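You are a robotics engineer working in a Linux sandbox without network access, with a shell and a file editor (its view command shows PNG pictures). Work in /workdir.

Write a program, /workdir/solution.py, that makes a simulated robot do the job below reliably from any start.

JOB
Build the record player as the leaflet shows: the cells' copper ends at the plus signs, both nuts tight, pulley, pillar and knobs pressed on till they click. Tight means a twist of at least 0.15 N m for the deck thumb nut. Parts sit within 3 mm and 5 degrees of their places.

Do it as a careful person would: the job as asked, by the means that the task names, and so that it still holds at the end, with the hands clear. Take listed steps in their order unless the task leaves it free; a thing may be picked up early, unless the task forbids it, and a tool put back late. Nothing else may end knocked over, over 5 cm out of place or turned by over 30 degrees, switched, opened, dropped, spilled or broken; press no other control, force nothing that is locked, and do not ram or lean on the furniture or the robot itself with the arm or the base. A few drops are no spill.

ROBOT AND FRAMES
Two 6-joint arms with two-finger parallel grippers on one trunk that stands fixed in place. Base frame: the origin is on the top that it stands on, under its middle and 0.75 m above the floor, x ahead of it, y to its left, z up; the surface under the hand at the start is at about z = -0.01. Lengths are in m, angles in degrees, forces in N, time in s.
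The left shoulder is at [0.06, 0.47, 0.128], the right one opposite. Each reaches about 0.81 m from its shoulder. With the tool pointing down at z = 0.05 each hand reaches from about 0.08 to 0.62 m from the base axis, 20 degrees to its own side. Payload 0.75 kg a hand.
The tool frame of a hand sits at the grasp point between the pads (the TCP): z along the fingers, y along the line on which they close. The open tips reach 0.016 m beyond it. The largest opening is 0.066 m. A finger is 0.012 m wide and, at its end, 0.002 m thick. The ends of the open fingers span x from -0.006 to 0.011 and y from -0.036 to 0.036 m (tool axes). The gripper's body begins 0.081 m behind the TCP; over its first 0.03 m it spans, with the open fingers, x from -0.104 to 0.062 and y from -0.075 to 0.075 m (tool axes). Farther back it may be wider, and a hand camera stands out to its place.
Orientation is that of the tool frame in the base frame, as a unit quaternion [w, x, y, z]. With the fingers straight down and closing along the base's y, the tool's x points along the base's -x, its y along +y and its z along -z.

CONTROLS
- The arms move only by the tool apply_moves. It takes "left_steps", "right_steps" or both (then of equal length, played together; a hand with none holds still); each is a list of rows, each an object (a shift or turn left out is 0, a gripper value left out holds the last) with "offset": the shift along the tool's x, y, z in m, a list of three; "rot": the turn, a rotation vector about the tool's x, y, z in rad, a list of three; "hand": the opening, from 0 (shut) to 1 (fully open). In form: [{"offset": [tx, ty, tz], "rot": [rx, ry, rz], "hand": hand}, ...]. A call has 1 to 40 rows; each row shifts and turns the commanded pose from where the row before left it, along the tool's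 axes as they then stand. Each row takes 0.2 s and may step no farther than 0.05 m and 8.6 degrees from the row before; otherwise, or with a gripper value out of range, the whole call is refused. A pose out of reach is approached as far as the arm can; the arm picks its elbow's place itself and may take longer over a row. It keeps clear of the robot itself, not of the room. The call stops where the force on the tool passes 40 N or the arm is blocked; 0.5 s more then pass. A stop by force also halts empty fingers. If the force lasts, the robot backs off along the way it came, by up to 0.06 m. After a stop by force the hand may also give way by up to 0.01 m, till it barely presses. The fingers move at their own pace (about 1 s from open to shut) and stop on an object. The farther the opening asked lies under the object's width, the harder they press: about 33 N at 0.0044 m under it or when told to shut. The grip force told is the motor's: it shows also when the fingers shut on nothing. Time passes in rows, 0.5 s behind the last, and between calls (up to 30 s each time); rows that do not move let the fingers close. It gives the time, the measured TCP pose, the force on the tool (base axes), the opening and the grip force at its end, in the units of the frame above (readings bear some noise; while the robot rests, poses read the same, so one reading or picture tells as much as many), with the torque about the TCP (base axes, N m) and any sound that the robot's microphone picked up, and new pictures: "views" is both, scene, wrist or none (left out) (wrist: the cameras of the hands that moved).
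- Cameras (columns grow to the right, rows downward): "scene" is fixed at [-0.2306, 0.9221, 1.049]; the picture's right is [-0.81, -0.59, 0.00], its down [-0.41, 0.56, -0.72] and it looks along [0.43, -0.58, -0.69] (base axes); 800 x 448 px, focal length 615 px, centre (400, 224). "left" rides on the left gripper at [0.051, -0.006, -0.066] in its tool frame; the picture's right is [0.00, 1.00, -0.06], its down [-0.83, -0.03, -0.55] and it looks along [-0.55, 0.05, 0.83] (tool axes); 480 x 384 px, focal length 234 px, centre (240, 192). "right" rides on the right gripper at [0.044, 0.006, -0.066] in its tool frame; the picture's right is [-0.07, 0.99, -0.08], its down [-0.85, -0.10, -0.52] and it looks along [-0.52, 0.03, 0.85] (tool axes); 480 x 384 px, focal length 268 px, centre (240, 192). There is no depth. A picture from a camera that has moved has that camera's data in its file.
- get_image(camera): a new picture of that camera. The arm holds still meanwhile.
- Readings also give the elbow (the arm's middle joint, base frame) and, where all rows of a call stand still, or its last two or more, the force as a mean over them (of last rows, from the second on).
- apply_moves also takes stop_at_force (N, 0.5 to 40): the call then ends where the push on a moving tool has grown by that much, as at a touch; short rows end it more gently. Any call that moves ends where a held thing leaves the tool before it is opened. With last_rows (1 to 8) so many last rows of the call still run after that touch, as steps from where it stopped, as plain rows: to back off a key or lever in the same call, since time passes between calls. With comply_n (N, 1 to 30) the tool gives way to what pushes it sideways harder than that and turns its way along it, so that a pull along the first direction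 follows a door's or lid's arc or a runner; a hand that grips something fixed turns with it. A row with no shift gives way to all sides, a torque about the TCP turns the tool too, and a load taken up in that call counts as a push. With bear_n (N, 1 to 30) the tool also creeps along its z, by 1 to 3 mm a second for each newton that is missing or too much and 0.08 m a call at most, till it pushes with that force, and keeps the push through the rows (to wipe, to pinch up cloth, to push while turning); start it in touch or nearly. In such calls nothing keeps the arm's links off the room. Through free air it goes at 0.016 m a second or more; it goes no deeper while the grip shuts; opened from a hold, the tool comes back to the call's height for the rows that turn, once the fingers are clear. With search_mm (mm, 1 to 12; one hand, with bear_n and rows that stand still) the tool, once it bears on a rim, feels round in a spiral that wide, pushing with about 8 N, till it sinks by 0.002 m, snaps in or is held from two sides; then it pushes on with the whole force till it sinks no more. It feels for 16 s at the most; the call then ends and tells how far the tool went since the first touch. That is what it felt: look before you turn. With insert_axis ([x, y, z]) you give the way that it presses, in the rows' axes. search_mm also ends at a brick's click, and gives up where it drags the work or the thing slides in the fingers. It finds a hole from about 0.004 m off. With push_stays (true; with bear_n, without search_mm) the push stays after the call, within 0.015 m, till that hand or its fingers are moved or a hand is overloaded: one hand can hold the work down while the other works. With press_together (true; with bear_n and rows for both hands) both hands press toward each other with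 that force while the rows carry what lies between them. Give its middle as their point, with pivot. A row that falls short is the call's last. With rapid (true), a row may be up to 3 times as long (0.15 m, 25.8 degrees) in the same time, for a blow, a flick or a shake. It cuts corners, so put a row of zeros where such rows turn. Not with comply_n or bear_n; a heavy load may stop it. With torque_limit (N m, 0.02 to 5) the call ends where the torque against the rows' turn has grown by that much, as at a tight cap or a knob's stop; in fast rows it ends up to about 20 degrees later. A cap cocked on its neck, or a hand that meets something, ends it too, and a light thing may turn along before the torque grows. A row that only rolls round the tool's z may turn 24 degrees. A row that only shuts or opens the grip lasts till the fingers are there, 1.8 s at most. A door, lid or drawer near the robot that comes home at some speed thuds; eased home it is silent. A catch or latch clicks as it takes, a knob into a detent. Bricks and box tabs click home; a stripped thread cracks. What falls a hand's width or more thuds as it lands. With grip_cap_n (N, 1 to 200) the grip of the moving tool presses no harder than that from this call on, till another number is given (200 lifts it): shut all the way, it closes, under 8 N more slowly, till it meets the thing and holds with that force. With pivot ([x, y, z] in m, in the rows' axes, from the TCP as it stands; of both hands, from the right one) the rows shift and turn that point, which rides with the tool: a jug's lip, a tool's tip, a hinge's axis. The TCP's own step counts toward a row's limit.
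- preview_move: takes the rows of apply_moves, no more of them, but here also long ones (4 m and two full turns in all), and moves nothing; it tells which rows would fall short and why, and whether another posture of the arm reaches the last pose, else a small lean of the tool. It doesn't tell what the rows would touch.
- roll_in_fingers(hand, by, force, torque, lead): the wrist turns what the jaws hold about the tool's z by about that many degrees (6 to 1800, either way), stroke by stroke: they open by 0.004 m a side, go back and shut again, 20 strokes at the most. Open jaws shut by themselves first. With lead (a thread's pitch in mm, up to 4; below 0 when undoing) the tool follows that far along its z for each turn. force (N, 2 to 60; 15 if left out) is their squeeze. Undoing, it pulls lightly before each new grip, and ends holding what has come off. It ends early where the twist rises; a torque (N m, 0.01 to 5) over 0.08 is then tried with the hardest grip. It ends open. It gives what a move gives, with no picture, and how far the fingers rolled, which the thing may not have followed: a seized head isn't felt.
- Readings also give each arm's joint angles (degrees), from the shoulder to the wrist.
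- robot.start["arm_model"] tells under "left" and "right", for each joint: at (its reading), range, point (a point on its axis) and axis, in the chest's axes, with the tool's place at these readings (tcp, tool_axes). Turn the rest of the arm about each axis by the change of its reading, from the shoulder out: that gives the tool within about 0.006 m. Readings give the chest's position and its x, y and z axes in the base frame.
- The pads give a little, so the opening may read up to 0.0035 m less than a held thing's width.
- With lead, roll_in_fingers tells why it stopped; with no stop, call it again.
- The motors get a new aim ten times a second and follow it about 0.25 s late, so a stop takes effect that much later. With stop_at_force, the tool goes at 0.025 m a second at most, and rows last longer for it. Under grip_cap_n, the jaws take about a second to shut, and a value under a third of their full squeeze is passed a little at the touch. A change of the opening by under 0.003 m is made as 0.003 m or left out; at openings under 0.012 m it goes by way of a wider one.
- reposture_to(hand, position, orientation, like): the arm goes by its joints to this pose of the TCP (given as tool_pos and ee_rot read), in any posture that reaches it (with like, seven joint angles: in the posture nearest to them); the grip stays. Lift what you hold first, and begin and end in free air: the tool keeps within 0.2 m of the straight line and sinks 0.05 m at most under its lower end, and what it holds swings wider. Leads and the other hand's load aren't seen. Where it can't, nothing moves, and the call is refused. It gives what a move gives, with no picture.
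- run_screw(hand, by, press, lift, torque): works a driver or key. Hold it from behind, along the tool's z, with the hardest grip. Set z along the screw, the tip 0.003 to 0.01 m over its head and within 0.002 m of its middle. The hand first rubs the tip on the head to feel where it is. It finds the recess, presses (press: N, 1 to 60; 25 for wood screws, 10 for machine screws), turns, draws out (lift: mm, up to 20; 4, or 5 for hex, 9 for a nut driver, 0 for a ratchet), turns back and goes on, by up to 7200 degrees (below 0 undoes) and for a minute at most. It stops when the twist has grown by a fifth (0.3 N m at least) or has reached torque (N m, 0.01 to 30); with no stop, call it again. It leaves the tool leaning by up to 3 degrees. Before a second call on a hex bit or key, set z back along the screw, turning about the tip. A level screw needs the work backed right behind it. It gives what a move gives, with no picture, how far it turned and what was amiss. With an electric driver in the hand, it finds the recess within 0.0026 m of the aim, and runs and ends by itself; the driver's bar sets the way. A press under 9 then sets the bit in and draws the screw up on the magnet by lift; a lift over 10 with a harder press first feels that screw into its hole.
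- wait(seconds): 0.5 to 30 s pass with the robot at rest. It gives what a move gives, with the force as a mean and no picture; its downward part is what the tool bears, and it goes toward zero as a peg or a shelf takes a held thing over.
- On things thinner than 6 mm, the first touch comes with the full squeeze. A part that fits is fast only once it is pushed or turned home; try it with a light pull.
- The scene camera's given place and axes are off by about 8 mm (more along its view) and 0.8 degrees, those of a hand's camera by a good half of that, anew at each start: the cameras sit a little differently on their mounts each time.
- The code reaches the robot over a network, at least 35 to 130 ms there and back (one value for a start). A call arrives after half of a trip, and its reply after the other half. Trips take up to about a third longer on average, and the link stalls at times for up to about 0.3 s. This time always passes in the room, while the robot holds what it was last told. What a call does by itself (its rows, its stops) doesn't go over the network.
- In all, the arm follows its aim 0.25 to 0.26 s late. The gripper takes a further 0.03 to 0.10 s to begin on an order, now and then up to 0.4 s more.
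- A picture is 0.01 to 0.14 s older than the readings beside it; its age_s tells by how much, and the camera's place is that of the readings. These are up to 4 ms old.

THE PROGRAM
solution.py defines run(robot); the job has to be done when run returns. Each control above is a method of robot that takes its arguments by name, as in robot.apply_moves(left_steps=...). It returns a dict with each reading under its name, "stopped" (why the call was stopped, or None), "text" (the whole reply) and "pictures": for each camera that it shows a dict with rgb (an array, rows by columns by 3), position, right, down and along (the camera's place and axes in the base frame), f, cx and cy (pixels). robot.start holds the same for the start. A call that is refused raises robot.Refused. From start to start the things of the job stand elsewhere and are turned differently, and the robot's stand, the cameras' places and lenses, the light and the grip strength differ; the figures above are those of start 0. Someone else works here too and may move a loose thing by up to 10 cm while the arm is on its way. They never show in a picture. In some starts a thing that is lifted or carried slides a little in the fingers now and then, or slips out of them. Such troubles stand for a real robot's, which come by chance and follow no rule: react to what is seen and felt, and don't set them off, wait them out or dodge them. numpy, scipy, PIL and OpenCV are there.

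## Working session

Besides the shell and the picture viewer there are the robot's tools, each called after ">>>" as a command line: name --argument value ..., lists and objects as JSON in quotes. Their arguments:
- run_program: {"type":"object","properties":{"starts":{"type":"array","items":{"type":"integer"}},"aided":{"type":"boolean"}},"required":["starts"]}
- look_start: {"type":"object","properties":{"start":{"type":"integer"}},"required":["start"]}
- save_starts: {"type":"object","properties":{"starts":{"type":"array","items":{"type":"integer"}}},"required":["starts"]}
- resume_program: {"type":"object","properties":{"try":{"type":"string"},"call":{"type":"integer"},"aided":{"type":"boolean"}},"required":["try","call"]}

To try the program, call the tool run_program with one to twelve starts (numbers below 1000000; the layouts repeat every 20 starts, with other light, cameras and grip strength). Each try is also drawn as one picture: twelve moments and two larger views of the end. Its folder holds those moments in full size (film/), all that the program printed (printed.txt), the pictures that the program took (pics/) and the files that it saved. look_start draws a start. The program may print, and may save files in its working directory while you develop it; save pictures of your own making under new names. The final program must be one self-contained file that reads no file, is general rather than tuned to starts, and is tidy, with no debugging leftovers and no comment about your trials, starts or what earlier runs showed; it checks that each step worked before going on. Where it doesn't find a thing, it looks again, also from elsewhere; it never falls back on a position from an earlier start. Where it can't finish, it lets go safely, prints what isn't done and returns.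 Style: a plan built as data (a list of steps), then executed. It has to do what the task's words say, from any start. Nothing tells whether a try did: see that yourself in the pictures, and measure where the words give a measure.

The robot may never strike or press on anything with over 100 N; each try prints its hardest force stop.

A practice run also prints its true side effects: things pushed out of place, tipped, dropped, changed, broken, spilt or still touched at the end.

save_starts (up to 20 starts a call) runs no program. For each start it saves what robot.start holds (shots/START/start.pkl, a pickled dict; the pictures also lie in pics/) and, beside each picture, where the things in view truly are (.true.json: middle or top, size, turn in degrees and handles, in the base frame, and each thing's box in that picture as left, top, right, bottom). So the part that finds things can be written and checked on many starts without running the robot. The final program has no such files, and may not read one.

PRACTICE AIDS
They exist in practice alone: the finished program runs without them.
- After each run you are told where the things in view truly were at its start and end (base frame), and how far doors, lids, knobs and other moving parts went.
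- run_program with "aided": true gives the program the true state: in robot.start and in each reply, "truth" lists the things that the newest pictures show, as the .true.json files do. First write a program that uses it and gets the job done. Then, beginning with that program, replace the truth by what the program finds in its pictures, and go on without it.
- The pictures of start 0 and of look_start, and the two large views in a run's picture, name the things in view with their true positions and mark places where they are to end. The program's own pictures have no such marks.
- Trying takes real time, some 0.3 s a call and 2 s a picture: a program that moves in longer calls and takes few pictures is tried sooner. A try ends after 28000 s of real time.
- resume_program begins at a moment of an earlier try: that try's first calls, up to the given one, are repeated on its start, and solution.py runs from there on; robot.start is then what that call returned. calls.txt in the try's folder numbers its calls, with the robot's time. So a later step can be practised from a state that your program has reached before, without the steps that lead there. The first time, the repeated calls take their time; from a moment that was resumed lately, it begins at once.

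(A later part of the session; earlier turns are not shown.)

```bash
cd /workdir && cat src/58_scene.py src/60_plan.py
```

```text
# ---------------------------------------------------------------------------
# The scene: what is known of the workplace
# ---------------------------------------------------------------------------

CROSS = np.c_[SQUARE, np.zeros(4)]
LEAST_SCORE = 0.27
OUTLINES = {CASE: (137, 97, RIM), DECK: (140, 100, 0), BOARD: (*BOARD_HALF, 0)}     # half sizes and height


def find_plate(kind, views, height, scales):
    """The case, deck or board by its outline, which lies at this height; and its scale."""
    *half, top = OUTLINES[kind]
    found = []
    for (outline, scale), yaw in itertools.product(rectangles(views, height, half, scales, 2), (0, np.pi)):
        where = outline @ pose(-top * scale * MM * EZ, turn(yaw * EZ))
        near = nearest_views(views, apply(where, kind.build(Shape(scale)).edges[::10, :3]), 12)
        for reaches in ((10, 6), (5, 3), (3, 2)):
            fit = fit_shape(kind.build(Shape(scale)), near, where, trusting(where, 0.01, (0.01, 0.01, 0.05)), reaches,
                            slack=0.5 * MM)
            where, scale = fit.pose, scale * (1 + np.clip(fit.stretch, -0.03, 0.03) * (len(scales) > 1))
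        found.append((fit.support, where, scale))
    support, where, scale = max(found, key=lambda option: option[0])
    if support < 0.33:
        raise Trouble(f"the {kind.name} was not found")
    return Thing(kind, kind.build(Shape(scale)), where), scale


def find_leaflet(points, case):
    """The leaflet's easel as a box behind the plane that holds most of the points above the case's height."""
    points = points[(points[:, 2] > case.pose[2, 3] + 0.07) & (norm(points - case.middle) < 0.5)]
    if len(points) < 50:
        raise Trouble("the leaflet was not found")
    a, b, c = points[np.random.default_rng(0).integers(len(points), size=(3, 400))]
    normals = unit(np.cross(b - a, c - a))
    on_plane = (abs(points @ normals.T - dot(normals, a)) < 4 * MM) & (norm(normals) > 0.5)
    points = points[on_plane[:, on_plane.sum(0).argmax()]]
    normal = np.linalg.svd(points - points.mean(0), full_matrices=False)[2][2]
    normal *= np.sign(normal @ (case.middle - points[0]))
    across = unit(np.cross(EZ, normal))
    where = pose(points.mean(0), np.transpose([across, np.cross(normal, across), normal]))
    low, high = np.percentile(apply(inverse(where), points)[:, 0] / MM, (1, 99)) + (-40, 40)
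    return Thing(None, Shape().solid(((low + high) / 2, 50, -100), ((high - low) / 2, 300, 100)), where)


def robot_body(arms):
    shape = Shape().solid((0, 0, 50), (52, 52, 60), is_round=True).solid((-15, 0, 400), (40, 40, 400), is_round=True)
    for x, y, _ in (arm.chain.shoulder / MM for arm in arms):
        shape.solid((x - 45, y, -10), (155, 109, 10)).solid((x - 125, y, 0), (60, 55, 60))
        shape.solid((x, y, 0), (105, 105, 11), is_round=True).solid((x, y, 120), (68, 68, 120), is_round=True)
    return Thing(None, shape, np.eye(4))


class Scene:
    """Built from a survey of the workplace, which also calibrates the arms."""

    def __init__(self, arms, views):
        calibration = Calibration(arms, views)
        calibration.on_features()
        self.case, scale = find_plate(CASE, views, 0.05, (0.92, 0.96, 1.0, 1.04))
        foot = self.case.pose[2, 3]
        self.deck = find_plate(DECK, views, foot + 12 * MM, (scale,))[0]
        self.board = find_plate(BOARD, views, foot, (scale,))[0]
        plates = self.case, self.deck, self.board
        for reach in (5, 3, 2, 2):
            scale *= 1 + calibration.on_things(plates, reach)
            for plate in plates:
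                plate.shape = plate.kind.build(Shape(scale))
        self.unit = scale * MM
        self.shapes = {kind: kind.build(Shape(scale, max(2.0, kind.mark[3] / 20))) for kind in KINDS}
        self.table = self.board.pose[2, 3] - BOARD_THICKNESS * self.unit
        self.fixtures = [self.board, find_leaflet(calibration.points(), self.case), robot_body(arms)]
        self.parts, self.built = [self.case, self.deck], [self.case]
        points = (GRID + self.ground(GRID)[..., None] * EZ)[::3, ::3].reshape(-1, 3)
        self.palette = Palette(views, points[abs(points[:, 2] - self.board.pose[2, 3]) < MM], points)
        self.outlooks = {view.arm: view.seen_from(view.tool) for view in views}
        self.clutter = abs(level_edges(views, self.ground(GRID)))

    @property
    def plate(self):
        """What shows best where the player stands."""
        return self.deck if self.deck in self.built else self.case

    def move(self, thing, where):
        """Give a thing a new pose; all that is built goes with its plate."""
        change = where @ np.linalg.inv(thing.pose)
        for part in self.built if thing is self.plate else [thing]:
            part.pose = change @ part.pose

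    def ground(self, points):
        """The height of what lies under these points."""
        height = np.full(np.shape(points)[:-1], self.table)
        for thing, half, top in ((self.board, BOARD_HALF, 0), (self.case, (132, 92), FLOOR), (self.deck, (140, 100), 0)):
            inside = (abs(apply(inverse(thing.pose), points)[..., :2]) < np.multiply(half, self.unit)).all(-1)
            height = np.where(inside, np.maximum(height, thing.pose[2, 3] + top * self.unit), height)
        return height

    def floors(self, place, others):
        """The heights at which a part may rest at this place: on the ground, or on one of the large things."""
        floors = self.ground(place + CROSS * 8 * MM)
        below = place - np.outer(np.arange(0, 50, 2), MM * EZ)
        raised = any(other.kind in (CASE, DECK, PLATTER) and other.distance(below).min() < 0 for other in others)
        return np.r_[floors, floors.max() + raised * np.array([5, 10, 15]) * self.unit]

    def all_but(self, part):
        return [other for other in self.parts if other is not part]

    def around(self, point, *apart_from):
        """The things that may hide something at this point."""
        return [part for part in self.parts if part not in apart_from and part.distance(point[None])[0] < 0.05]

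    def candidates(self, kind, views, allowed, count):
        """Scored poses at which the views may show a part of this kind."""
        found = []
        views[0].arm.keep_link()
        for place in likely_places(kind, self.unit / MM, views, self.palette, self.ground(GRID), allowed, count):
            others = self.around(place)
            clear = [view for view in views if not any(other.hides([place], view.pose[:3, 3])[0] for other in others)]
            near = nearest_views(clear, place + CROSS * kind.mark[3] * MM, 5)
            if near:
                floors = self.floors(place, others)
                found.append(recognise(kind, self.shapes[kind], near, self.palette, place, floors, others))
        return found

    def discover(self, wanted, views, near=(0, 0, 0), within=np.inf):
        """Add to the parts those of the wanted kinds that the views show; returns them."""
        points = GRID + (self.ground(GRID)[..., None] + 10 * MM) * EZ
        allowed = norm((GRID - near)[..., :2]) < within
        for thing in self.fixtures + self.parts:
            allowed &= thing.kind is PLATTER or thing.distance(points) > 0
        options = [(score, Thing(kind, self.shapes[kind], where)) for kind in dict.fromkeys(wanted) for score, where in
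                   self.candidates(kind, views, allowed, 3 + 2 * sum(other.paint == kind.paint for other in wanted))]
        wanted, found = list(wanted), []
        for score, thing in sorted(options, key=lambda option: -option[0]):
            skin = apply(thing.pose, thing.shape.skin[:, :3])
            apart = all(np.mean(part.distance(skin) < -1.5 * MM) < 0.08 and part.distance(thing.middle[None])[0] > 0
                        for part in self.parts if {part.kind, thing.kind} != {PILLAR, STAND})
            if score > LEAST_SCORE and thing.kind in wanted and apart:
                wanted.remove(thing.kind)
                found.append(thing)
                self.parts.append(thing)
        return found

    def measure(self, part, views, expected=()):
        """Refine the pose of a part from close views; tells whether it is still there."""
        others = self.around(part.middle, part)
        if part.kind in OUTLINES:
            spin = np.radians([0.02, 0.02, 2] if part in self.built else 1.5)
            starts = [part.pose, *expected] + [shifted(part.pose, shift) for shift in 10 * MM * CROSS]
            fit = max((fit_shape(part.shape, views, where, trusting(where, 3 * MM, spin), (12, 8, 5, 3, 2), others,
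                                 0.5 * MM) for where in starts), key=lambda fit: fit.support)
            score, where = 0.65 * fit.support, fit.pose
        else:
            mark = apply(part.pose, np.multiply(part.kind.mark[:3], self.unit))
            score, where = recognise(part.kind, part.shape, views, self.palette, mark, self.floors(mark, others),
                                     others, [part.pose, *expected])
            if part.kind is KNOB:
                where = bore_at_foot(part.shape, views, where)
        if score > LEAST_SCORE:
            self.move(part, where)
        return score > LEAST_SCORE

    def sight(self, thing, views):
        """Correct the pose of something built, as one hand sees it from close by; tells whether it shows."""
        arm, (height, tilt) = views[0].arm, (1.5, 0.02) if thing is self.plate else (0.2, 0.2)
        others = [other for other in self.around(arm.tool[:3, 3] - 0.03 * EZ) + self.built
                  if other not in (thing, arm.held)]
        if arm.held:
            others.append(Thing(None, arm.held.shape, views[0].tool @ arm.grip))
        trust = trusting(thing.pose, np.multiply((1.5, 1.5, height), MM), np.radians([tilt, tilt, 0.3]))
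        fit = fit_shape(thing.shape, views, thing.pose, trust, (7, 5, 3, 2), set(others), 0.3 * MM * (len(views) > 1))
        if fit.support > 0.25:
            self.move(thing, fit.pose)
        return fit.support > 0.25

    def find_again(self, part, views, near=(0, 0, 0), within=np.inf):
        """Give a part that has moved its new pose; tells whether the views show it."""
        known = self.parts
        self.parts = [other for other in known if other is not part]
        try:
            if part.kind in OUTLINES:
                height = part.pose[2, 3] + OUTLINES[part.kind][2] * self.unit
                found = find_plate(part.kind, views, height, (self.unit / MM,))[:1]
            else:
                found = self.discover([part.kind], views, near, within)
        except Trouble:
            found = []
        self.parts = known
        if found:
            self.move(part, found[0].pose)
        return bool(found)

    def clearance(self, tools, spheres, things):
        """The least gap between spheres that ride with each tool pose and the fixtures or these things."""
        centres = spheres[:, :3] @ np.swapaxes(tools[:, :3, :3], 1, 2) + tools[:, None, :3, 3]
        gap = centres[..., 2] - self.table
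        for thing in self.fixtures + things:
            gap = np.minimum(gap, thing.distance(centres))
        return gap - spheres[:, 3]
# ---------------------------------------------------------------------------
# Planning grips, viewpoints and ways
# ---------------------------------------------------------------------------

PITCHES = np.radians(np.add.outer((-180, -90, 0, 90), (-37, -29, -21, -14, -8, -4, 0, 4, 8, 14, 21, 29, 37, 45))).ravel()
SPINS = np.radians(np.arange(0, 360, 10))
PLAY = 10 * MM          # how much wider than a part the fingers open
HOVER = 25 * MM
REGRIP_COST = 4.0


def hand_spheres(arm, opening):
    """Spheres that cover the hand with a margin: centre in the tool frame, and radius."""
    rows = [(0, 0, -125, 42), (0, 0, -165, 42), (0, 0, -200, 48), (45, 0, -100, 25), (-50, 0, -112, 28)]
    rows += [(x, y, -122, 33) for x in (-65, -86) for y in (-12, 12)]
    rows += [(x, y, -93, 20) for x in (-13, 18) for y in range(-64, 65, 16)]
    rows += [(*apply(arm.mount, -8 * MM * EZ) / MM, 25)]
    for side, back in itertools.product((1, -1), (88, 74, 58, 44, 33, 24, 16, 10, 5, 0.6)):
        radius = min(0.9 + 0.307 * back, 20) / 2
        for x in np.linspace(-1.5 - 0.17 * back + radius, 8.8 + 0.28 * back - radius, 3):
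            rows.append((x, side * (opening / 2 / MM + radius), FINGERTIP / MM - back, radius + 0.6 + 0.06 * back))
    return np.array(rows) * MM


def foot_gap(arm, joints, opening):
    """How far the fingers stay outside the zone round the arm's foot that the robot keeps them out of."""
    tools = arm.chain.tool(joints)
    fingers = np.array([(0, side * (opening / 2 + 4 * MM), -19 * MM) for side in (1, -1)])
    fingers = fingers @ np.swapaxes(tools[..., :3, :3], -1, -2) + tools[..., None, :3, 3]
    beside, above = norm((fingers - arm.chain.shoulder)[..., :2]) - 0.093, fingers[..., 2] - 0.088
    return np.hypot(np.maximum(beside, 0), np.maximum(above, 0)).min(-1) - 0.038


def strain(arm, tools, opening):
    """How awkward each tool pose is for the arm, or how like one that has just failed; infinite out of reach."""
    joints = arm.joints_for(tools)
    gap = foot_gap(arm, joints, opening) / MM
    elbow, twist, bend, roll = np.moveaxis(np.degrees(joints), -1, 0)[2:]
    excess = ((56 - elbow) / 12, (42 - elbow) / 4, (elbow - 140) / 15, abs(twist) / 70, (40 - bend) / 15,
              (abs(roll) - 90) / 90, (18 + 2 * arm.refusals - gap) / 4)
    cost = sum(np.maximum(term, 0) ** 2 for term in excess)
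    cost += sum(1.5 * np.exp(-(norm(joints - failed) / (30 * DEG)) ** 2) for failed in arm.setbacks)
    span, body = ((tools[..., :3, 3] - back * tools[..., :3, 2] - arm.chain.shoulder)[..., :2]
                  for back in (WRIST_TO_TCP, 0.095))
    to_trunk = -arm.chain.shoulder[:2]
    past_trunk = norm(span * np.clip(span @ to_trunk / dot(span, span), 0, 1)[..., None] - to_trunk) > 0.09
    past_shoulder = abs(norm(body) - 0.128 * np.exp(1j * np.maximum(144 - abs(roll), 0) * DEG)) > 0.082
    return np.where(arm.reaches(tools) & past_trunk & past_shoulder & (gap > -8), cost, np.inf)


def grips_on(part):
    """Tool poses in the part's frame, by hold, pitch about the closing line and spin about the hold's axis."""
    grips = np.zeros((len(part.kind.holds), len(PITCHES), len(SPINS), 4, 4)) + np.eye(4)
    slant = abs(wrap(4 * PITCHES)) / 4
    for tools, hold in zip(grips, part.kind.holds):
        tools[..., :3, :3] = swing(EZ, hold.axis) @ leaning(SPINS, PITCHES[:, None])
        bites = (hold.bite * part.shape.unit - PAD_HALF * np.sin(slant)) / np.cos(slant)
        tools[..., :3, 3] = (np.multiply(hold.middle, part.shape.unit) - PAD_MIDDLE * tools[..., :3, 0]
                             - (FINGERTIP - bites)[:, None, None] * tools[..., :3, 2])
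    return grips


def tool_costs(scene, arm, tools, opening, things, leave, easy_lean=25 * DEG):
    """The cost of each tool pose among these things; the arm must also reach it shifted by `leave`."""
    lean, roll = angle(tools[..., :3, 2], -EZ), np.arcsin(np.clip(tools[..., 2, 1], -1, 1))
    costs = (strain(arm, tools, opening) + strain(arm, tools + pose(leave) - np.eye(4), opening)) / 2
    costs += np.where(lean < 58 * DEG, (lean / easy_lean) ** 2 + (roll / (15 * DEG)) ** 2, np.inf)
    possible, spheres = np.isfinite(costs), hand_spheres(arm, opening)
    gaps = scene.clearance(tools[possible], spheres, things)
    tight = np.maximum(1 - gaps / (0.6 * MM + 0.5 * spheres[:, 3]), 0).max(1)
    costs[possible] += np.where((gaps > -1.2 * MM - 0.2 * spheres[:, 3]).all(1), 3 * tight ** 3, np.inf)
    return costs


def grip_costs(scene, arm, part, where, leave=0.02 * EZ, easy_lean=25 * DEG):
    """The cost of each grip on the part at this pose."""
    things = scene.all_but(part) + [Thing(part.kind, part.shape, where)]
    tools = where @ grips_on(part)
    costs = np.full(tools.shape[:3], np.inf)
    for rank, hold in enumerate(part.kind.holds):
        spins = hold.one_way * abs(np.cos(SPINS)) < (0.1 if hold.spare else 0.8)
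        costs[rank][:, spins] = (
            tool_costs(scene, arm, tools[rank][:, spins], hold.width * scene.unit + PLAY, things, leave, easy_lean)
            + 30 * hold.one_way * np.cos(SPINS[spins]) ** 2 + 3 * rank + 5 * hold.spare)
    return costs


def cheapest(costs, complaint):
    if not np.isfinite(np.min(costs)):
        raise Trouble(complaint)
    return np.unravel_index(np.argmin(costs), np.shape(costs))


def cheapest_grip(arms, part, costs):
    """The arm, the hold and the grip that cost least."""
    index = cheapest(costs, f"no hand can take the {part.kind.name} as needed")
    return arms[index[0]], part.kind.holds[index[1]], grips_on(part)[index[1:]]


def free_places(scene, part, count=3):
    """Bare, level places between the arms where the part may be set down."""
    radius = norm(part.shape.edges[:, :3] - part.shape.middle).max()
    ground = scene.ground(GRID)
    points, size = GRID + ground[..., None] * EZ, 2 * int((0.8 * radius + 6 * MM) / GRID_STEP) + 1
    room = np.min([thing.distance(points + 0.03 * EZ) for thing in scene.fixtures + scene.parts if thing is not part], 0)
    uneven = ndimage.maximum_filter(ground, size) - ndimage.minimum_filter(ground, size)
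    cost = (norm(GRID - (0.26, 0, 0)) / 0.15 + 4 * ndimage.maximum_filter(scene.clutter, size) + uneven / (2 * MM)
            + ndimage.maximum_filter(np.maximum(0.029 - room, 0), size + 4) / (4 * MM))
    inside_case = abs(ground - scene.case.pose[2, 3] - FLOOR * scene.unit) < 1e-6
    return [points[cell] for cell in peaks(np.exp(-cost) * ~inside_case, 0.06, count)]


def resting_poses(scene, part):
    """Poses in which the part may wait for a new grip."""
    poses = []
    for place, tilt in itertools.product(free_places(scene, part), part.kind.rests):
        for yaw in SPINS[:1] if part.kind.is_round and not tilt else SPINS[::4]:
            rotation = about(2, yaw) @ about(1, tilt * DEG)
            poses.append(resting(part.shape, rotation, place - rotation @ part.shape.middle * (1, 1, 0)))
    return poses


def is_askew(part, where):
    """Whether a part at this pose is too slanted to go straight to its seat."""
    return part.kind is not CELL and abs(wrap(4 * angle(where[:3, 2], EZ))) / 4 > 7 * DEG


def route(scene, arms, part, seat_costs):
    """The next leg of the part's cheapest way to its seat: arm, hold, grip and the pose to rest at (None for the seat).

    `seat_costs` holds the cost of each grip at the seat, for each arm.
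    """
    def any_spin(costs):
        all_round = np.array([part.kind.is_round and not hold.one_way for hold in part.kind.holds])
        return np.where(all_round[:, None, None], costs.min(-1, keepdims=True), costs)

    here = np.array([grip_costs(scene, arm, part, part.pose) for arm in arms])
    options = [(here + any_spin(seat_costs) + 20 * is_askew(part, part.pose), None)]
    if options[0][0].min() > REGRIP_COST + 1:
        poses = resting_poses(scene, part)
        regrips = REGRIP_COST * np.array([1 + is_askew(part, where) for where in poses])
        there = any_spin(np.array([[grip_costs(scene, arm, part, where) for arm in arms] for where in poses]))
        flat = there.reshape(len(poses), -1)
        onward = (flat + any_spin(seat_costs).ravel()).min(1) + regrips
        onward = np.minimum(onward, [((flat + costs).min(1) + onward).min() for costs in flat] + regrips)
        options += [(here + costs + rest, where) for costs, rest, where in zip(there, onward, poses)]
    costs, where = min(options, key=lambda option: option[0].min())
    return *cheapest_grip(arms, part, costs), where


def viewpoints(scene, arm, points, standoff, count):
    """Tool poses whose camera sees the points from different sides."""
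    point = points.mean(0)
    rotations = leaning(SPINS[::2], np.radians([-30, -15, 0, 15, 30, 45])[:, None]).reshape(-1, 3, 3)
    tools = np.array([pose(point - rotation @ (PAD_MIDDLE, 0, standoff), rotation) for rotation in rotations])
    eyes = (tools @ arm.mount)[:, :3, 3]
    cost = strain(arm, tools, FULL_OPENING) + (angle(tools[:, :3, 2], -EZ) / (40 * DEG)) ** 2
    cost[scene.clearance(tools, hand_spheres(arm, FULL_OPENING), scene.parts).min(1) < 8 * MM] = np.inf
    cost += [5 * scene.case.hides([point], eye)[0] for eye in eyes]
    cost -= [8 * scene.outlooks[arm].shows(apply(inverse(tool), points)).mean() for tool in tools]
    chosen, joints = [], arm.joints
    while len(chosen) < count and np.isfinite(cost).any():
        best = np.argmin(cost + 0.25 * abs(arm.joints_for(tools) - joints)[:, 5])
        chosen.append((cost[best], tools[best]))
        cost = cost + 4 * np.exp(-(angle(eyes - point, eyes[best] - point) / (28 * DEG)) ** 2)
        joints = arm.joints_for(tools[best])
    return chosen


def nearest_reach(arm, tool, reach=LONGEST_REACH):
    """Joint angles for the tool pose, drawn in toward the shoulder as far as the reach needs."""
    wrist = apply(tool, -WRIST_TO_TCP * EZ) - arm.chain.shoulder
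    excess = norm(wrist[:2]) - np.sqrt(max(reach ** 2 - wrist[2] ** 2, 0.2 ** 2))
    return np.clip(arm.joints_for(shifted(tool, -max(excess, 0) * unit(wrist * (1, 1, 0)))), JOINT_LOW, JOINT_HIGH)


def climb(arm, joints, height, reach):
    """Stations from these joint angles up to a height, away from the arm's foot, and there drawn in to a reach."""
    tool = arm.tool_at(joints)
    rise, outward = max(height - tool[2, 3], 0), unit((tool[:3, 3] - arm.chain.shoulder) * (1, 1, 0))
    crowded = max(0.025 - foot_gap(arm, joints, FULL_OPENING), 0)
    tools = [shifted(tool, step * EZ + np.clip(step - 0.015, 0, crowded) * outward)
             for step in np.linspace(0, rise, 2 + int(rise / 0.015))]
    return [nearest_reach(arm, tool) for tool in tools] + [nearest_reach(arm, tools[-1], reach)]


def way_to(scene, arm, goal):
    """Stations that take the hand and its load up, across and down to these joint angles."""
    spheres = hand_spheres(arm, FULL_OPENING)
    if arm.held:
        points = apply(arm.grip, arm.held.shape.edges[::4, :3])
        spheres = np.vstack([spheres, np.c_[points, np.zeros(len(points))]])
    lowest, options = min(arm.tool[2, 3], arm.tool_at(goal)[2, 3]), []
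    for rise, reach in itertools.product((0, 0.025, 0.05, 0.075, 0.1, 0.13, 0.17), (LONGEST_REACH, 0.52, 0.44)):
        up, down = climb(arm, arm.joints, lowest + rise, reach), climb(arm, goal, lowest + rise, reach)[::-1]
        across = up[-2:] + down[:2]
        path = np.vstack([np.linspace(a, b, n) for a, b, n in zip(across, across[1:], (6, 40, 6))])
        gap = min(scene.clearance(arm.tool_at(path), spheres, scene.all_but(arm.held)).min(),
                  foot_gap(arm, path, FULL_OPENING).min())
        options.append((gap - 0.02 * rise, up + down))
        if gap > 18 * MM:
            break
    gap, stations = max(options, key=lambda option: option[0])
    if gap < -4 * MM:
        raise Trouble(f"the {arm.name} hand has no free way")
    return stations
```

```bash
cd /workdir && cat src/70_handle.py
```

```text
# ---------------------------------------------------------------------------
# Looking for parts, taking them up and setting them down
# ---------------------------------------------------------------------------

# Hand poses about an arm's own shoulder: bearing toward the middle, radius, height, roll and lean.
PARKED = (-5, 0.23, 0.24, 0, 0)
SURVEY = ((40, 0.36, 0.22, 0, 10), (62, 0.47, 0.19, -50, 10), (68, 0.44, 0.19, 10, -10), (80, 0.35, 0.21, 25, -10),
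          (85, 0.26, 0.19, -80, -5), (72, 0.22, 0.21, -5, -15), (52, 0.31, 0.19, 110, -5), (35, 0.21, 0.21, 0, -12),
          (22, 0.30, 0.19, -110, -5), (5, 0.23, 0.20, 30, -5), (0, 0.36, 0.21, -15, -5), (5, 0.48, 0.19, 75, -5),
          (12, 0.48, 0.19, -10, -5), (26, 0.40, 0.20, 0, -10), (42, 0.44, 0.20, -110, -10),
          (55, 0.42, 0.20, 115, -10), (50, 0.52, 0.16, 5, 5), (52, 0.36, 0.16, -25, 25))


def posture(arm, bearing, radius, height, roll, lean):
    yaw = -arm.side * bearing * DEG
    place = np.r_[arm.chain.shoulder[:2] + radius * np.array([np.cos(yaw), np.sin(yaw)]), height]
    return arm.chain.joints(pose(place, leaning(yaw - arm.side * roll * DEG, lean * DEG)))


class Handler:
    """Both arms and the scene; one arm works at a time."""

    def __init__(self, robot):
        self.arms = [Arm(robot, name) for name in HANDS]
        self.scene = None
        for arm in self.arms:
            arm.confirm_aim()

    def survey(self):
        """Pictures of the whole workplace, from well above it."""
        views = []
        for arm in self.arms:
            self.park(arm)
        for arm in self.arms:
            for station in SURVEY:
                arm.go([posture(arm, *station)], opening=FULL_OPENING, rest=1)
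                views.append(arm.picture())
            self.park(arm)
        return views

    def park(self, arm):
        goal = posture(arm, *PARKED)
        if abs(goal - arm.joints).max() > 3 * DEG:
            arm.go(way_to(self.scene, arm, goal) if self.scene else [goal])

    def travel(self, arm, tool, **options):
        for other in self.arms:
            if other is not arm:
                self.park(other)
                other.sure_of_aim = False
        arm.go(way_to(self.scene, arm, nearest_reach(arm, tool)), rest=1, **options)
        arm.confirm_aim()

    def look_at(self, points, standoff, count):
        """Pictures of the points from several sides, by the arm that is better placed."""
        options = [(viewpoints(self.scene, arm, points, standoff, count), arm) for arm in self.arms if not arm.held]
        chosen, arm = min(options, key=lambda option: sum(cost - 50 for cost, _ in option[0])
                          + 4 * norm(option[1].tool[:3, 3] - points.mean(0)))
        views = []
        for _, tool in chosen:
            self.travel(arm, tool, opening=FULL_OPENING)
            views.append(arm.picture())
        if not views:
            raise Trouble("no hand camera gets near enough")
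        return views

    def inspect(self, part, expected=lambda: ()):
        """Measure how a part lies; if it is not there any more, look for it."""
        scene, size = self.scene, norm(np.ptp(part.shape.edges[:, :3], axis=0))
        for _ in range(3):
            sides = 4 if part.kind is KNOB and part.pose[2, 2] < 0.9 else 2
            views = self.look_at(part.corners, min(0.055 + 0.4 * size, 0.15), sides)
            if part.kind not in OUTLINES and scene.plate.distance(part.middle[None])[0] < 0.035:
                scene.sight(scene.plate, views)
            if scene.measure(part, views, expected()):
                return
            last = part.middle
            self.seek(part)
            if part.kind in OUTLINES and norm(part.middle - last) < 3 * MM:
                return
        raise Trouble(f"the {part.kind.name} cannot be made out")

    def seek(self, part):
        """Find a part again: first round its last place, then everywhere."""
        scene, last = self.scene, part.middle
        last[2] = scene.ground(last)
        views = self.look_at(last + 0.06 * CROSS, 0.17, 4)
        if not scene.find_again(part, views, last, 0.16) and not scene.find_again(part, views + self.survey()):
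            raise Trouble(f"the {part.kind.name} is lost")

    def follow_up(self, arm, part, height_doubt=0.5):
        """Correct the place of a part under the open hand, as that hand sees it."""
        def fit_from(start):
            trust = trusting(start, np.multiply((1.2, 1.2, height_doubt), MM), np.radians([0.3, 0.3, 2]))
            return fit_shape(part.shape, views, start, trust, (7, 5, 3, 2), self.scene.around(part.middle, part))

        views = [arm.picture()]
        fits = [fit_from(part.pose)] + [fit_from(shifted(part.pose, shift)) for shift in 3 * MM * CROSS]
        fit = max(fits, key=lambda fit: fit.support + 0.15 * (fit is fits[0]))
        if fit.support < (0.2 if part.kind is TONE_ARM else 0.35):
            raise Trouble(f"the {part.kind.name} is not where it was")
        part.pose = fit.pose

    def hover(self, arm, part, hold, grip):
        self.travel(arm, shifted(part.pose @ grip, HOVER * EZ), opening=hold.width * self.scene.unit + PLAY)
        self.follow_up(arm, part)

    def pick(self, arm, part, hold, grip):
        self.hover(arm, part, hold, grip)
        arm.slide(shifted(part.pose @ grip, 10 * MM * EZ), pace=0.4)
        arm.creep(shifted(part.pose @ grip, 4 * MM * EZ))
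        arm.settle(part.pose @ grip, np.multiply((1.8, 1.8, 1.2), MM))
        if not arm.shut_on(hold.width * self.scene.unit):
            raise Trouble(f"the fingers missed the {part.kind.name}")
        arm.held, arm.hold, arm.grip = part, hold, inverse(arm.tool) @ part.pose
        arm.grip[1, 3] -= apply(arm.grip, np.multiply(hold.middle, self.scene.unit))[1]

    def has_lost(self, arm):
        return arm.opening < arm.hold.width * self.scene.unit - 4.5 * MM

    def check_grip(self, arm, view):
        """Measure how the part sits in the fingers, where it may have slid."""
        if self.has_lost(arm):
            raise Trouble(f"the {arm.held.kind.name} has slipped out")

        def fit_from(start, shift, spin):
            trust = trusting(arm.grip, np.multiply(shift, MM), np.radians(spin))
            return fit_shape(arm.held.shape, views, start, trust, (5, 4, 3, 2))

        views, across = [view.seen_from(view.tool)], unit(np.cross(EY, BETWEEN_PADS - arm.mount[:3, 3]))
        steady = fit_from(arm.grip, (1, 0.2, 0.3), (0.5, 1, 0.5))
        fits = [fit_from(shifted(arm.grip, slide * MM * across), (2, 0.2, 2), (0.5, 3, 0.5))
                for slide in (-7, -4.5, -2, 2, 4.5, 7)]
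        fits = [fit for fit in fits if abs((fit.pose - arm.grip)[:3, 3] @ across) > 1.5 * MM]
        if not arm.held.kind.is_round:
            fits += [fit_from(turned(arm.grip, turn(axis * spin * DEG), BETWEEN_PADS), (2, 0.2, 1), (0.5, 3, 3))
                     for axis in (EY, EZ) for spin in (-10, -6, -3, 3, 6, 10)]
        arm.grip = max([steady] + fits, key=lambda fit: fit.support + 0.1 * (fit is steady)).pose

    def best_turn(self, arm, poses, leave, easy_lean=25 * DEG):
        """Of these poses for the held part, and all their turns if it is round, the one that suits the arm best."""
        part = arm.held
        poses = np.array([where @ pose(rotation=spin) for where in poses
                          for spin in about(2, SPINS if part.kind.is_round else SPINS[:1])])
        costs = tool_costs(self.scene, arm, poses @ inverse(arm.grip), arm.opening + PLAY, self.scene.all_but(part),
                           leave, easy_lean)
        return poses[cheapest(costs, f"the hand cannot bring the {part.kind.name} there")]

    def let_go(self, arm, leave=0.02 * EZ):
        """Take the strain off the part, open the fingers and draw back."""
        arm.held.pose = arm.tool @ arm.grip
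        arm.held = None
        arm.creep(arm.tool)
        arm.fingers(arm.hold.width * self.scene.unit + PLAY)
        arm.slide(shifted(arm.tool, leave), pace=0.4)

    def put_down(self, arm, where):
        where = self.best_turn(arm, [where], 0.012 * EZ)
        self.travel(arm, shifted(where @ inverse(arm.grip), HOVER * EZ))
        self.check_grip(arm, arm.picture())
        arm.slide(shifted(where @ inverse(arm.grip), 4 * MM * EZ), pace=0.4)
        arm.lower(shifted(where @ inverse(arm.grip), -5 * MM * EZ))
        self.let_go(arm)

    def free_hands(self):
        """After trouble: put back what a hand still carries, and let go of anything else."""
        for arm in self.arms:
            if arm.held and self.has_lost(arm):
                part, where, arm.held = arm.held, arm.tool @ arm.grip, None
                part.pose = resting(part.shape, where[:3, :3], np.r_[where[:2, 3], self.scene.ground(where[:3, 3])])
            if arm.held:
                self.put_down(arm, arm.held.pose)
            elif arm.squeeze > 3:
                arm.fingers(arm.opening + PLAY)
```

```bash
cd /workdir && cat src/80_steps.py
```

```text
# ---------------------------------------------------------------------------
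# The plan, and how its steps are carried out
# ---------------------------------------------------------------------------

@dataclass(frozen=True, eq=False)
class Joint:
    """How a part goes into its seat."""
    push: float         # the downward push with which it is seated (N)
    beyond: float       # how far past its seat the hand may aim
    proofs: int = 0     # how often it is tried for its click or its twist, though it looks home


LOOSE, THREAD = Joint(TOUCH, 4 * MM), Joint(TOUCH, 4 * MM, 3)
SNUG, CLICK = Joint(2 * TOUCH, 1.5 * MM), Joint(FIRM, 4 * MM, 3)
SIDEWAYS = Joint(TOUCH / 2, 1 * MM)


@dataclass(frozen=True)
class Step:
    what: str
    kind: Kind
    base: Kind                  # what it goes on
    seat: tuple                 # where its origin ends, in the base's frame (mm)
    depth: float                # how far it goes from its first touch to its seat (mm)
    entry: float                # how far it must sink under a light touch to count as having found its way in
    fit: Joint
    axis: tuple = (0, 0, 1)     # the part's z in the base's frame
    out: tuple = (0, 0, 1)      # the side from which it comes


PLAN = [
    Step("speaker in its ring", SPEAKER, CASE, (*SPEAKER_AXIS, FLOOR), 6, 3, LOOSE),
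    Step("motor in its ring", MOTOR, CASE, (*MOTOR_AXIS, FLOOR), 8, 4.5, LOOSE),
    Step("first cell, copper end at the plus sign", CELL, CASE, (*HOLDERS[0], 22.3), 11, 0, SNUG, (1, 0, 0)),
    Step("second cell, copper end at the plus sign", CELL, CASE, (*HOLDERS[1], 22.3), 11, 0, SNUG, (1, 0, 0)),
    Step("deck over the studs", DECK, CASE, (0, 0, DECK_TOP), 16.5, 11, LOOSE),
    Step("first nut tight", NUT, DECK, (*STUDS[0], 0), 12.2, 4.5, THREAD),
    Step("second nut tight", NUT, DECK, (*STUDS[1], 0), 12.2, 4.5, THREAD),
    Step("pillar pressed in", PILLAR, DECK, (*PILLAR_AXIS, -10), 10, 3, CLICK),
    Step("pulley pressed on", PULLEY, MOTOR, (0, 0, 44), 9, 3, CLICK),
    Step("first knob pressed on", KNOB, DECK, (*KNOB_SHAFTS[0], 3), 9, 3, CLICK),
    Step("second knob pressed on", KNOB, DECK, (*KNOB_SHAFTS[1], 3), 9, 3, CLICK),
    Step("idler on its pin", IDLER, DECK, (*IDLER_AXIS, 5), 9.5, 5, LOOSE),
    Step("platter on its boss", PLATTER, DECK, (*PLATTER_AXIS, 5.4), 10, 6, LOOSE),
    Step("tone arm on the pillar and in its rest", TONE_ARM, DECK, (*PILLAR_AXIS, 16.2), 14, 4.5, LOOSE,
         (0, -0.02, 1)),
    Step("counterweight on the tone arm", WEIGHT, TONE_ARM, (0, 16, TUBE_HEIGHT), 18.4, 8, SIDEWAYS,
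         (0, 1, 0), (0, 1, 0)),
]

PITCH = 1.0 * MM        # of the studs' thread
TIGHT = 0.15            # N m
IDLE_TWIST = 0.12       # what the wrist's own friction adds to a twist, till it is measured


def rolled(tool, roll):
    """The tool turned about the line from the wrist to the point between the pads."""
    return tool @ turned(np.eye(4), turn(unit(BETWEEN_PADS + WRIST_TO_TCP * EZ) * roll), BETWEEN_PADS)


class Builder(Handler):

    def __init__(self, robot):
        super().__init__(robot)
        self.done = {}          # each part that is home, and its step
        self.jostled = set()    # those of them that may have been pushed askew since

    def find_kit(self, plan):
        views = self.survey()
        self.scene = Scene(self.arms, views)
        self.scene.discover([step.kind for step in plan if step.kind is not DECK] + [STAND], views)

    def base(self, step):
        return next(part for part in self.scene.parts if part.kind is step.base)

    def way_out(self, step):
        return self.base(step).pose[:3, :3] @ step.out

    def seats(self, step, part):
        """The poses at which the part may end."""
        seat = self.base(step).pose @ pose(np.multiply(step.seat, self.scene.unit), swing(EZ, step.axis))
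        return [seat, upside_down(part.shape, seat)] if step.kind.two_way else [seat]

    def way_left(self, step, part, where):
        return apply(where - self.seats(step, part)[0], part.shape.middle) @ self.way_out(step)

    def near_seat(self, step, part):
        """Poses on the way into the seat, if the part is thought to be about there."""
        poses = [shifted(self.seats(step, part)[0], rise * MM * self.way_out(step))
                 for rise in np.arange(0, step.depth, 3.5)]
        return poses if norm(apply(poses[0], part.shape.middle) - part.middle) < 0.04 else []

    def rise(self, step, part):
        """How far the part stands out of its seat; None unless it is squarely on its way in."""
        seat, out = max(self.seats(step, part), key=lambda seat: seat[:3, 2] @ part.pose[:3, 2]), self.way_out(step)
        if part.kind.is_round:
            seat = pose(seat[:3, 3], swing(part.pose[:3, 2], seat[:3, 2]) @ part.pose[:3, :3])
        offsets = apply(part.pose - seat, part.shape.edges[:, :3])
        along = offsets @ out
        square = norm(offsets - np.outer(along, out)).max() < 5 * MM and np.ptp(along) < 5 * MM
        return along.mean() if square and -4 * MM < along.mean() < (step.depth - 1) * self.scene.unit else None

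    def choose(self, step):
        scene = self.scene
        loose = [part for part in scene.parts if part.kind is step.kind and part not in scene.built]
        loose = loose or scene.discover([step.kind], self.survey())
        if not loose:
            raise Trouble(f"no {step.kind.name} was found")
        return min(loose, key=lambda part: norm(part.middle - self.seats(step, part)[0][:3, 3]))

    def carry_out(self, step):
        """Look at the part and do what it needs next, till it is seen or felt to be home."""
        scene, part = self.scene, self.choose(step)
        finish = {SNUG: self.tamp, CLICK: self.tamp, THREAD: self.screw_down}.get(step.fit, self.push_home)
        troubles, proofs, rise, upset = 0, 0, None, False
        for _ in range(14):
            try:
                if upset:
                    self.free_hands()
                    self.inspect(scene.plate)
                    upset = False
                self.mend()
                if troubles >= 2 and rise is None:
                    troubles = 0
                    self.seek(part)
                self.inspect(part, lambda: self.near_seat(step, part))
                rise = self.rise(step, part)
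                if rise is None:
                    home, proofs = self.bring(step, part), 0
                else:
                    home = rise < 1.8 * MM and proofs >= step.fit.proofs or finish(step, part)
                    proofs += 1
                if home:
                    part.pose = self.seats(step, part)[0]
                    scene.built.append(part)
                    self.done[part] = step
                    for arm in self.arms:
                        arm.setbacks.clear()
                    return
            except Trouble as trouble:
                print(f"{step.what}: {trouble}; looking again")
                troubles, upset = troubles + 1, True
                for arm in self.arms:
                    arm.setbacks.append(arm.joints)
        raise Trouble(f"the {step.kind.name} would not go home")

    def mend(self):
        """Press home again whatever was heard to pop loose, and see to what was jostled."""
        clicked = [part for part, step in self.done.items() if step.fit is CLICK]
        for arm in self.arms:
            for part in {min(clicked, key=lambda part: norm(part.middle - place)) for place in arm.pops if clicked}:
                self.inspect(self.scene.plate)
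                if not any(self.tamp(self.done[part], part) for _ in range(2)):
                    print(f"The {part.kind.name} was pressed again, but did not click.")
            arm.pops.clear()
        while self.jostled:
            part = self.jostled.pop()
            self.scene.built = [other for other in self.scene.built if other is not part]
            self.carry_out(self.done[part])

    def bring(self, step, part):
        """Take the part one leg of its way: to its seat, or to a place for a new grip. Tells whether it clicked."""
        scene, leave = self.scene, (step.depth + 3) * MM * self.way_out(step)
        easy_lean = (10 if step.fit is THREAD else 25) * DEG
        costs = np.min([[grip_costs(scene, arm, part, seat, leave, easy_lean) for arm in self.arms]
                        for seat in self.seats(step, part)], 0)
        costs[:, [hold.spare for hold in part.kind.holds]] = np.inf
        arm, hold, grip, rest = route(scene, self.arms, part, costs)
        self.pick(arm, part, hold, grip)
        if rest is not None:
            return self.put_down(arm, rest)
        heard = arm.clicks
        self.insert(arm, step, self.best_turn(arm, self.seats(step, part), leave, easy_lean))
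        self.press(arm, step)
        return step.fit is CLICK and arm.clicks > heard

    def insert(self, arm, step, seat):
        """Bring the held part before its seat, line it up by sight and feel it in."""
        scene, base, out = self.scene, self.base(step), self.way_out(step)
        seat = inverse(base.pose) @ shifted(seat, step.depth * scene.unit * out)

        def mouth(gap=0.0):
            return shifted(base.pose @ seat @ inverse(arm.grip), gap * out)

        self.travel(arm, shifted(mouth(5 * MM), 0.03 * EZ))
        for spread in (None, 1.0 * MM, 1.4 * MM, 2.0 * MM):
            view = arm.picture()
            self.check_grip(arm, view)
            if not scene.sight(scene.plate, [view]) and step.kind not in (DECK, PLATTER) and not spread:
                raise Trouble("the case is not where it was")
            if base is not scene.plate:
                scene.sight(base, [view])
            if spread:
                arm.slide(mouth(3 * MM), pace=0.4)
                if self.feel_in(arm, mouth(), step, spread):
                    return
            arm.slide(mouth(7 * MM), pace=0.4, rest=1)
        raise Trouble(f"the {step.kind.name} did not find its seat")

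    def feel_in(self, arm, mouth, step, spread):
        """Try the likeliest places round the mouth; tells whether the part went in."""
        across, attempt = swing(EZ, self.way_out(step))[:, :2], self.run_up if step.fit is SIDEWAYS else self.peck
        spots = np.array(list(itertools.product(np.arange(-20, 21) * 0.25 * MM, repeat=2)))
        chance, drift = np.exp(-0.5 * (norm(spots) / spread) ** 2), np.zeros(2)
        for count in range(8):
            spot = spots[chance.argmax()]
            landing, went_in = attempt(arm, shifted(mouth, across @ (spot - drift)), step)
            if went_in:
                return True
            landed, ended = ((tool - mouth)[:3, 3] @ across for tool in (landing, arm.tool))
            drift = np.clip(drift + (landed - spot) / (2 + count / 2), -3 * MM, 3 * MM)
            for tried in (landed, ended):
                chance *= 1 - 0.6 * np.exp(-2 * (norm(spots - tried) / spread) ** 2)
        return False

    def peck(self, arm, mouth, step):
        """Lower the part lightly; returns the tool's pose as it landed, and whether it sank in."""
        arm.settle(shifted(mouth, 2.5 * MM * EZ), 2 * MM)
        arm.creep(mouth)
        landing = arm.tool
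        arm.creep(shifted(mouth, -step.fit.beyond * EZ))
        return landing, arm.lower(shifted(mouth, -step.entry * MM * EZ)) <= 0

    def run_up(self, arm, mouth, step):
        """Slide the part on from the side; returns the tool's pose as it arrived, and whether it went on."""
        out, margin = self.way_out(step), 3 * MM
        self.jostled.add(self.base(step))
        arm.glide(shifted(mouth, 7 * MM * out), out)
        arm.glide(shifted(mouth, 1.5 * MM * out), -out)
        landing = arm.tool
        return landing, arm.glide(shifted(mouth, -(step.entry * MM + margin) * out), -out) < margin

    def press(self, arm, step):
        """Push the held part home and let go."""
        way, left = -self.way_out(step), self.way_left(step, arm.held, arm.tool @ arm.grip)
        goal = shifted(arm.tool, (left + step.fit.beyond) * way)
        with suppress(Resisted):
            if step.fit is SIDEWAYS:
                self.jostled.add(self.base(step))
                arm.glide(goal, way, step.fit.push)
            else:
                arm.lower(goal, step.fit.push)
        self.let_go(arm)

    def grip_in_place(self, part, easy_lean):
        return cheapest_grip(self.arms, part, [grip_costs(self.scene, arm, part, part.pose, easy_lean=easy_lean * DEG)
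                                               for arm in self.arms])

    def push_home(self, step, part):
        arm, hold, grip = self.grip_in_place(part, 25)
        self.pick(arm, part, hold, grip)
        self.press(arm, step)

    def tamp(self, step, part):
        """Press on the part with a fingertip on each side of its middle; tells whether it clicked as it should."""
        def touching(rotation, gap=0.0):
            lowest = PAD_MIDDLE - 0.9 * PAD_HALF * np.clip(rotation[2, 0] / (4 * DEG), -1, 1) * abs(part.pose[2, 2])
            return pose(part.middle + (top + gap) * EZ - rotation @ (lowest, 0, FINGERTIP), rotation)

        scene, heights = self.scene, np.arange(0, 40, 0.25) * MM
        opening = 0.45 * part.kind.holds[0].width * scene.unit
        column = part.middle + opening / 2 * scene.plate.pose[:3, 0] + np.outer(heights, EZ)
        top = max(heights[thing.distance(column) < 0].max(initial=0) for thing in [part] + scene.built)
        rotations = leaning(SPINS, PITCHES[abs(PITCHES) < 40 * DEG, None]).reshape(-1, 3, 3)
        tools = np.array([touching(rotation, 3 * MM) for rotation in rotations])
        costs = [tool_costs(scene, arm, tools, opening, scene.all_but(part), HOVER * EZ, 8 * DEG)
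                 + 20 * (rotations[:, :, 0] @ part.pose[:3, 2]) ** 2 for arm in self.arms]
        hand, index = cheapest(costs, f"no hand can press on the {part.kind.name}")
        arm, rotation = self.arms[hand], rotations[index]
        self.travel(arm, touching(rotation, 15 * MM), opening=0.045)
        if part in scene.built:
            scene.sight(scene.plate, [arm.picture()])
        else:
            self.follow_up(arm, part)
        arm.fingers(opening)
        arm.slide(touching(rotation, 5 * MM), pace=0.4)
        arm.settle(touching(rotation, 2.5 * MM), np.multiply((1, 1, 3), MM))
        goal, heard = touching(rotation, -self.way_left(step, part, part.pose) - step.fit.beyond), arm.clicks
        with suppress(Resisted):
            arm.lower(goal, HARD if step.fit is CLICK else FIRM)
        arm.slide(shifted(arm.tool, HOVER * EZ), pace=0.4)
        return step.fit is CLICK and arm.clicks > heard

    def stroke(self, arm, centre):
        """Tool poses of the longest free clockwise turn with this point between the pads."""
        wrist, pads = apply(arm.tool, -WRIST_TO_TCP * EZ), apply(arm.tool, BETWEEN_PADS)
        tool = shifted(turned(arm.tool, swing(pads - wrist, centre - wrist), pads), centre - pads)
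        rolls = np.radians(np.arange(-160, 161, 20)) - arm.joints[5]
        tools = np.array([rolled(tool, roll) for roll in rolls])
        gaps = self.scene.clearance(tools, hand_spheres(arm, FULL_OPENING), []).min(1)
        nearest = abs(rolls).argmin()
        spans = ndimage.label(gaps >= min(gaps[nearest], 5 * MM))[0]
        return tools[spans == spans[nearest]]

    def take_nut(self, arm, nut, width):
        """Turn the open hand back and grip the nut; returns the tool poses of the next stroke."""
        path = arm.joints_for(self.stroke(arm, nut.middle + 2 * MM * EZ))
        arm.follow(path[path[:, 5] < max(arm.joints[5], path[0, 5] + DEG)][::-1], rapid=True, rest=1)
        arm.confirm_aim()
        self.follow_up(arm, nut, 0.2)
        tools = self.stroke(arm, nut.middle + MM * EZ)
        arm.settle(tools[0], 1.5 * MM)
        if not arm.shut_on(width):
            raise Trouble("the fingers missed the nut")
        arm.relax()
        return tools

    def screw_down(self, step, nut):
        """Run the nut down stroke by stroke, till it resists a fresh grip at once; tells whether it is tight."""
        arm, hold, grip = self.grip_in_place(nut, 4)
        self.hover(arm, nut, hold, grip)
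        arm.slide(shifted(nut.pose @ grip, 2 * MM * EZ), pace=0.4)
        width, idle_twists, twist, wanted = hold.width * self.scene.unit, [IDLE_TWIST], 0.0, 1.6 * TIGHT
        for _ in range(16):
            tools = self.take_nut(arm, nut, width)
            left, start = max(self.way_left(step, nut, nut.pose), 0), arm.joints[5]
            tools[:, 2, 3] -= np.linspace(0, min(left, PITCH * len(tools) / 18), len(tools))
            if left > 2 * PITCH and twist < TIGHT and self.runs_free(arm, tools, np.median(idle_twists)):
                idle_twists.append(arm.twist)
            else:
                twist = self.tighten(arm, nut, arm.joints_for(tools[-1])[5], np.median(idle_twists))
                wanted = max(wanted - 0.15 * TIGHT * (twist > TIGHT), 1.1 * TIGHT)
            roll = arm.joints[5] - start
            nut.pose = shifted(nut.pose, -min(PITCH * roll / (2 * np.pi), left) * EZ)
            arm.fingers(width + PLAY)
            arm.sure_of_aim, tight = False, twist > wanted and roll < 60 * DEG
            if tight:
                break
        arm.slide(shifted(arm.tool, HOVER * EZ), pace=0.4)
        self.inspect(self.scene.plate)
        return tight and self.way_left(step, nut, nut.pose) < 2.5 * MM

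    def runs_free(self, arm, tools, idle_twist):
        """Make a quick stroke; tells whether nothing resisted."""
        try:
            arm.follow(arm.joints_for(tools), rapid=True, torque_limit=0.06)
        except Resisted:
            return False
        return arm.twist < idle_twist + TIGHT / 2

    def tighten(self, arm, nut, last_roll, idle_twist):
        """Turn on step by step, finely where the nut may be down, while the pads stay on it; returns its twist."""
        twists, fine_steps = [0.0, 0.0], 0
        while fine_steps < 18 and np.mean(sorted(twists)[-2:]) < 1.7 * TIGHT and arm.aim[5] < last_roll:
            fine_steps = fine_steps + 1 if len(twists) < 6 or max(twists[-6:]) > TIGHT / 2 else 0
            roll = (2.5 if fine_steps else 6) * DEG
            aim = shifted(rolled(arm.chain.tool(arm.aim), roll), -PITCH * roll / (2 * np.pi) * EZ)
            arm.send([arm.chain.joints(aim)])
            twists.append(arm.twist - idle_twist)
            if abs(apply(inverse(arm.tool), nut.middle)[0] - PAD_MIDDLE) > 0.6 * PAD_HALF:
                break
        return np.mean(sorted(twists)[-2:])


def run(robot):
    builder, left = Builder(robot), list(PLAN)
    try:
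        builder.find_kit(PLAN)
        while left:
            builder.carry_out(left[0])
            print("Done:", left.pop(0).what)
    except Trouble as trouble:
        print(f"Gave up: {trouble}. Not done:", "; ".join(step.what for step in left))
    with suppress(Trouble):
        builder.free_hands()
    for arm in builder.arms:
        with suppress(Trouble):
            builder.park(arm)
```

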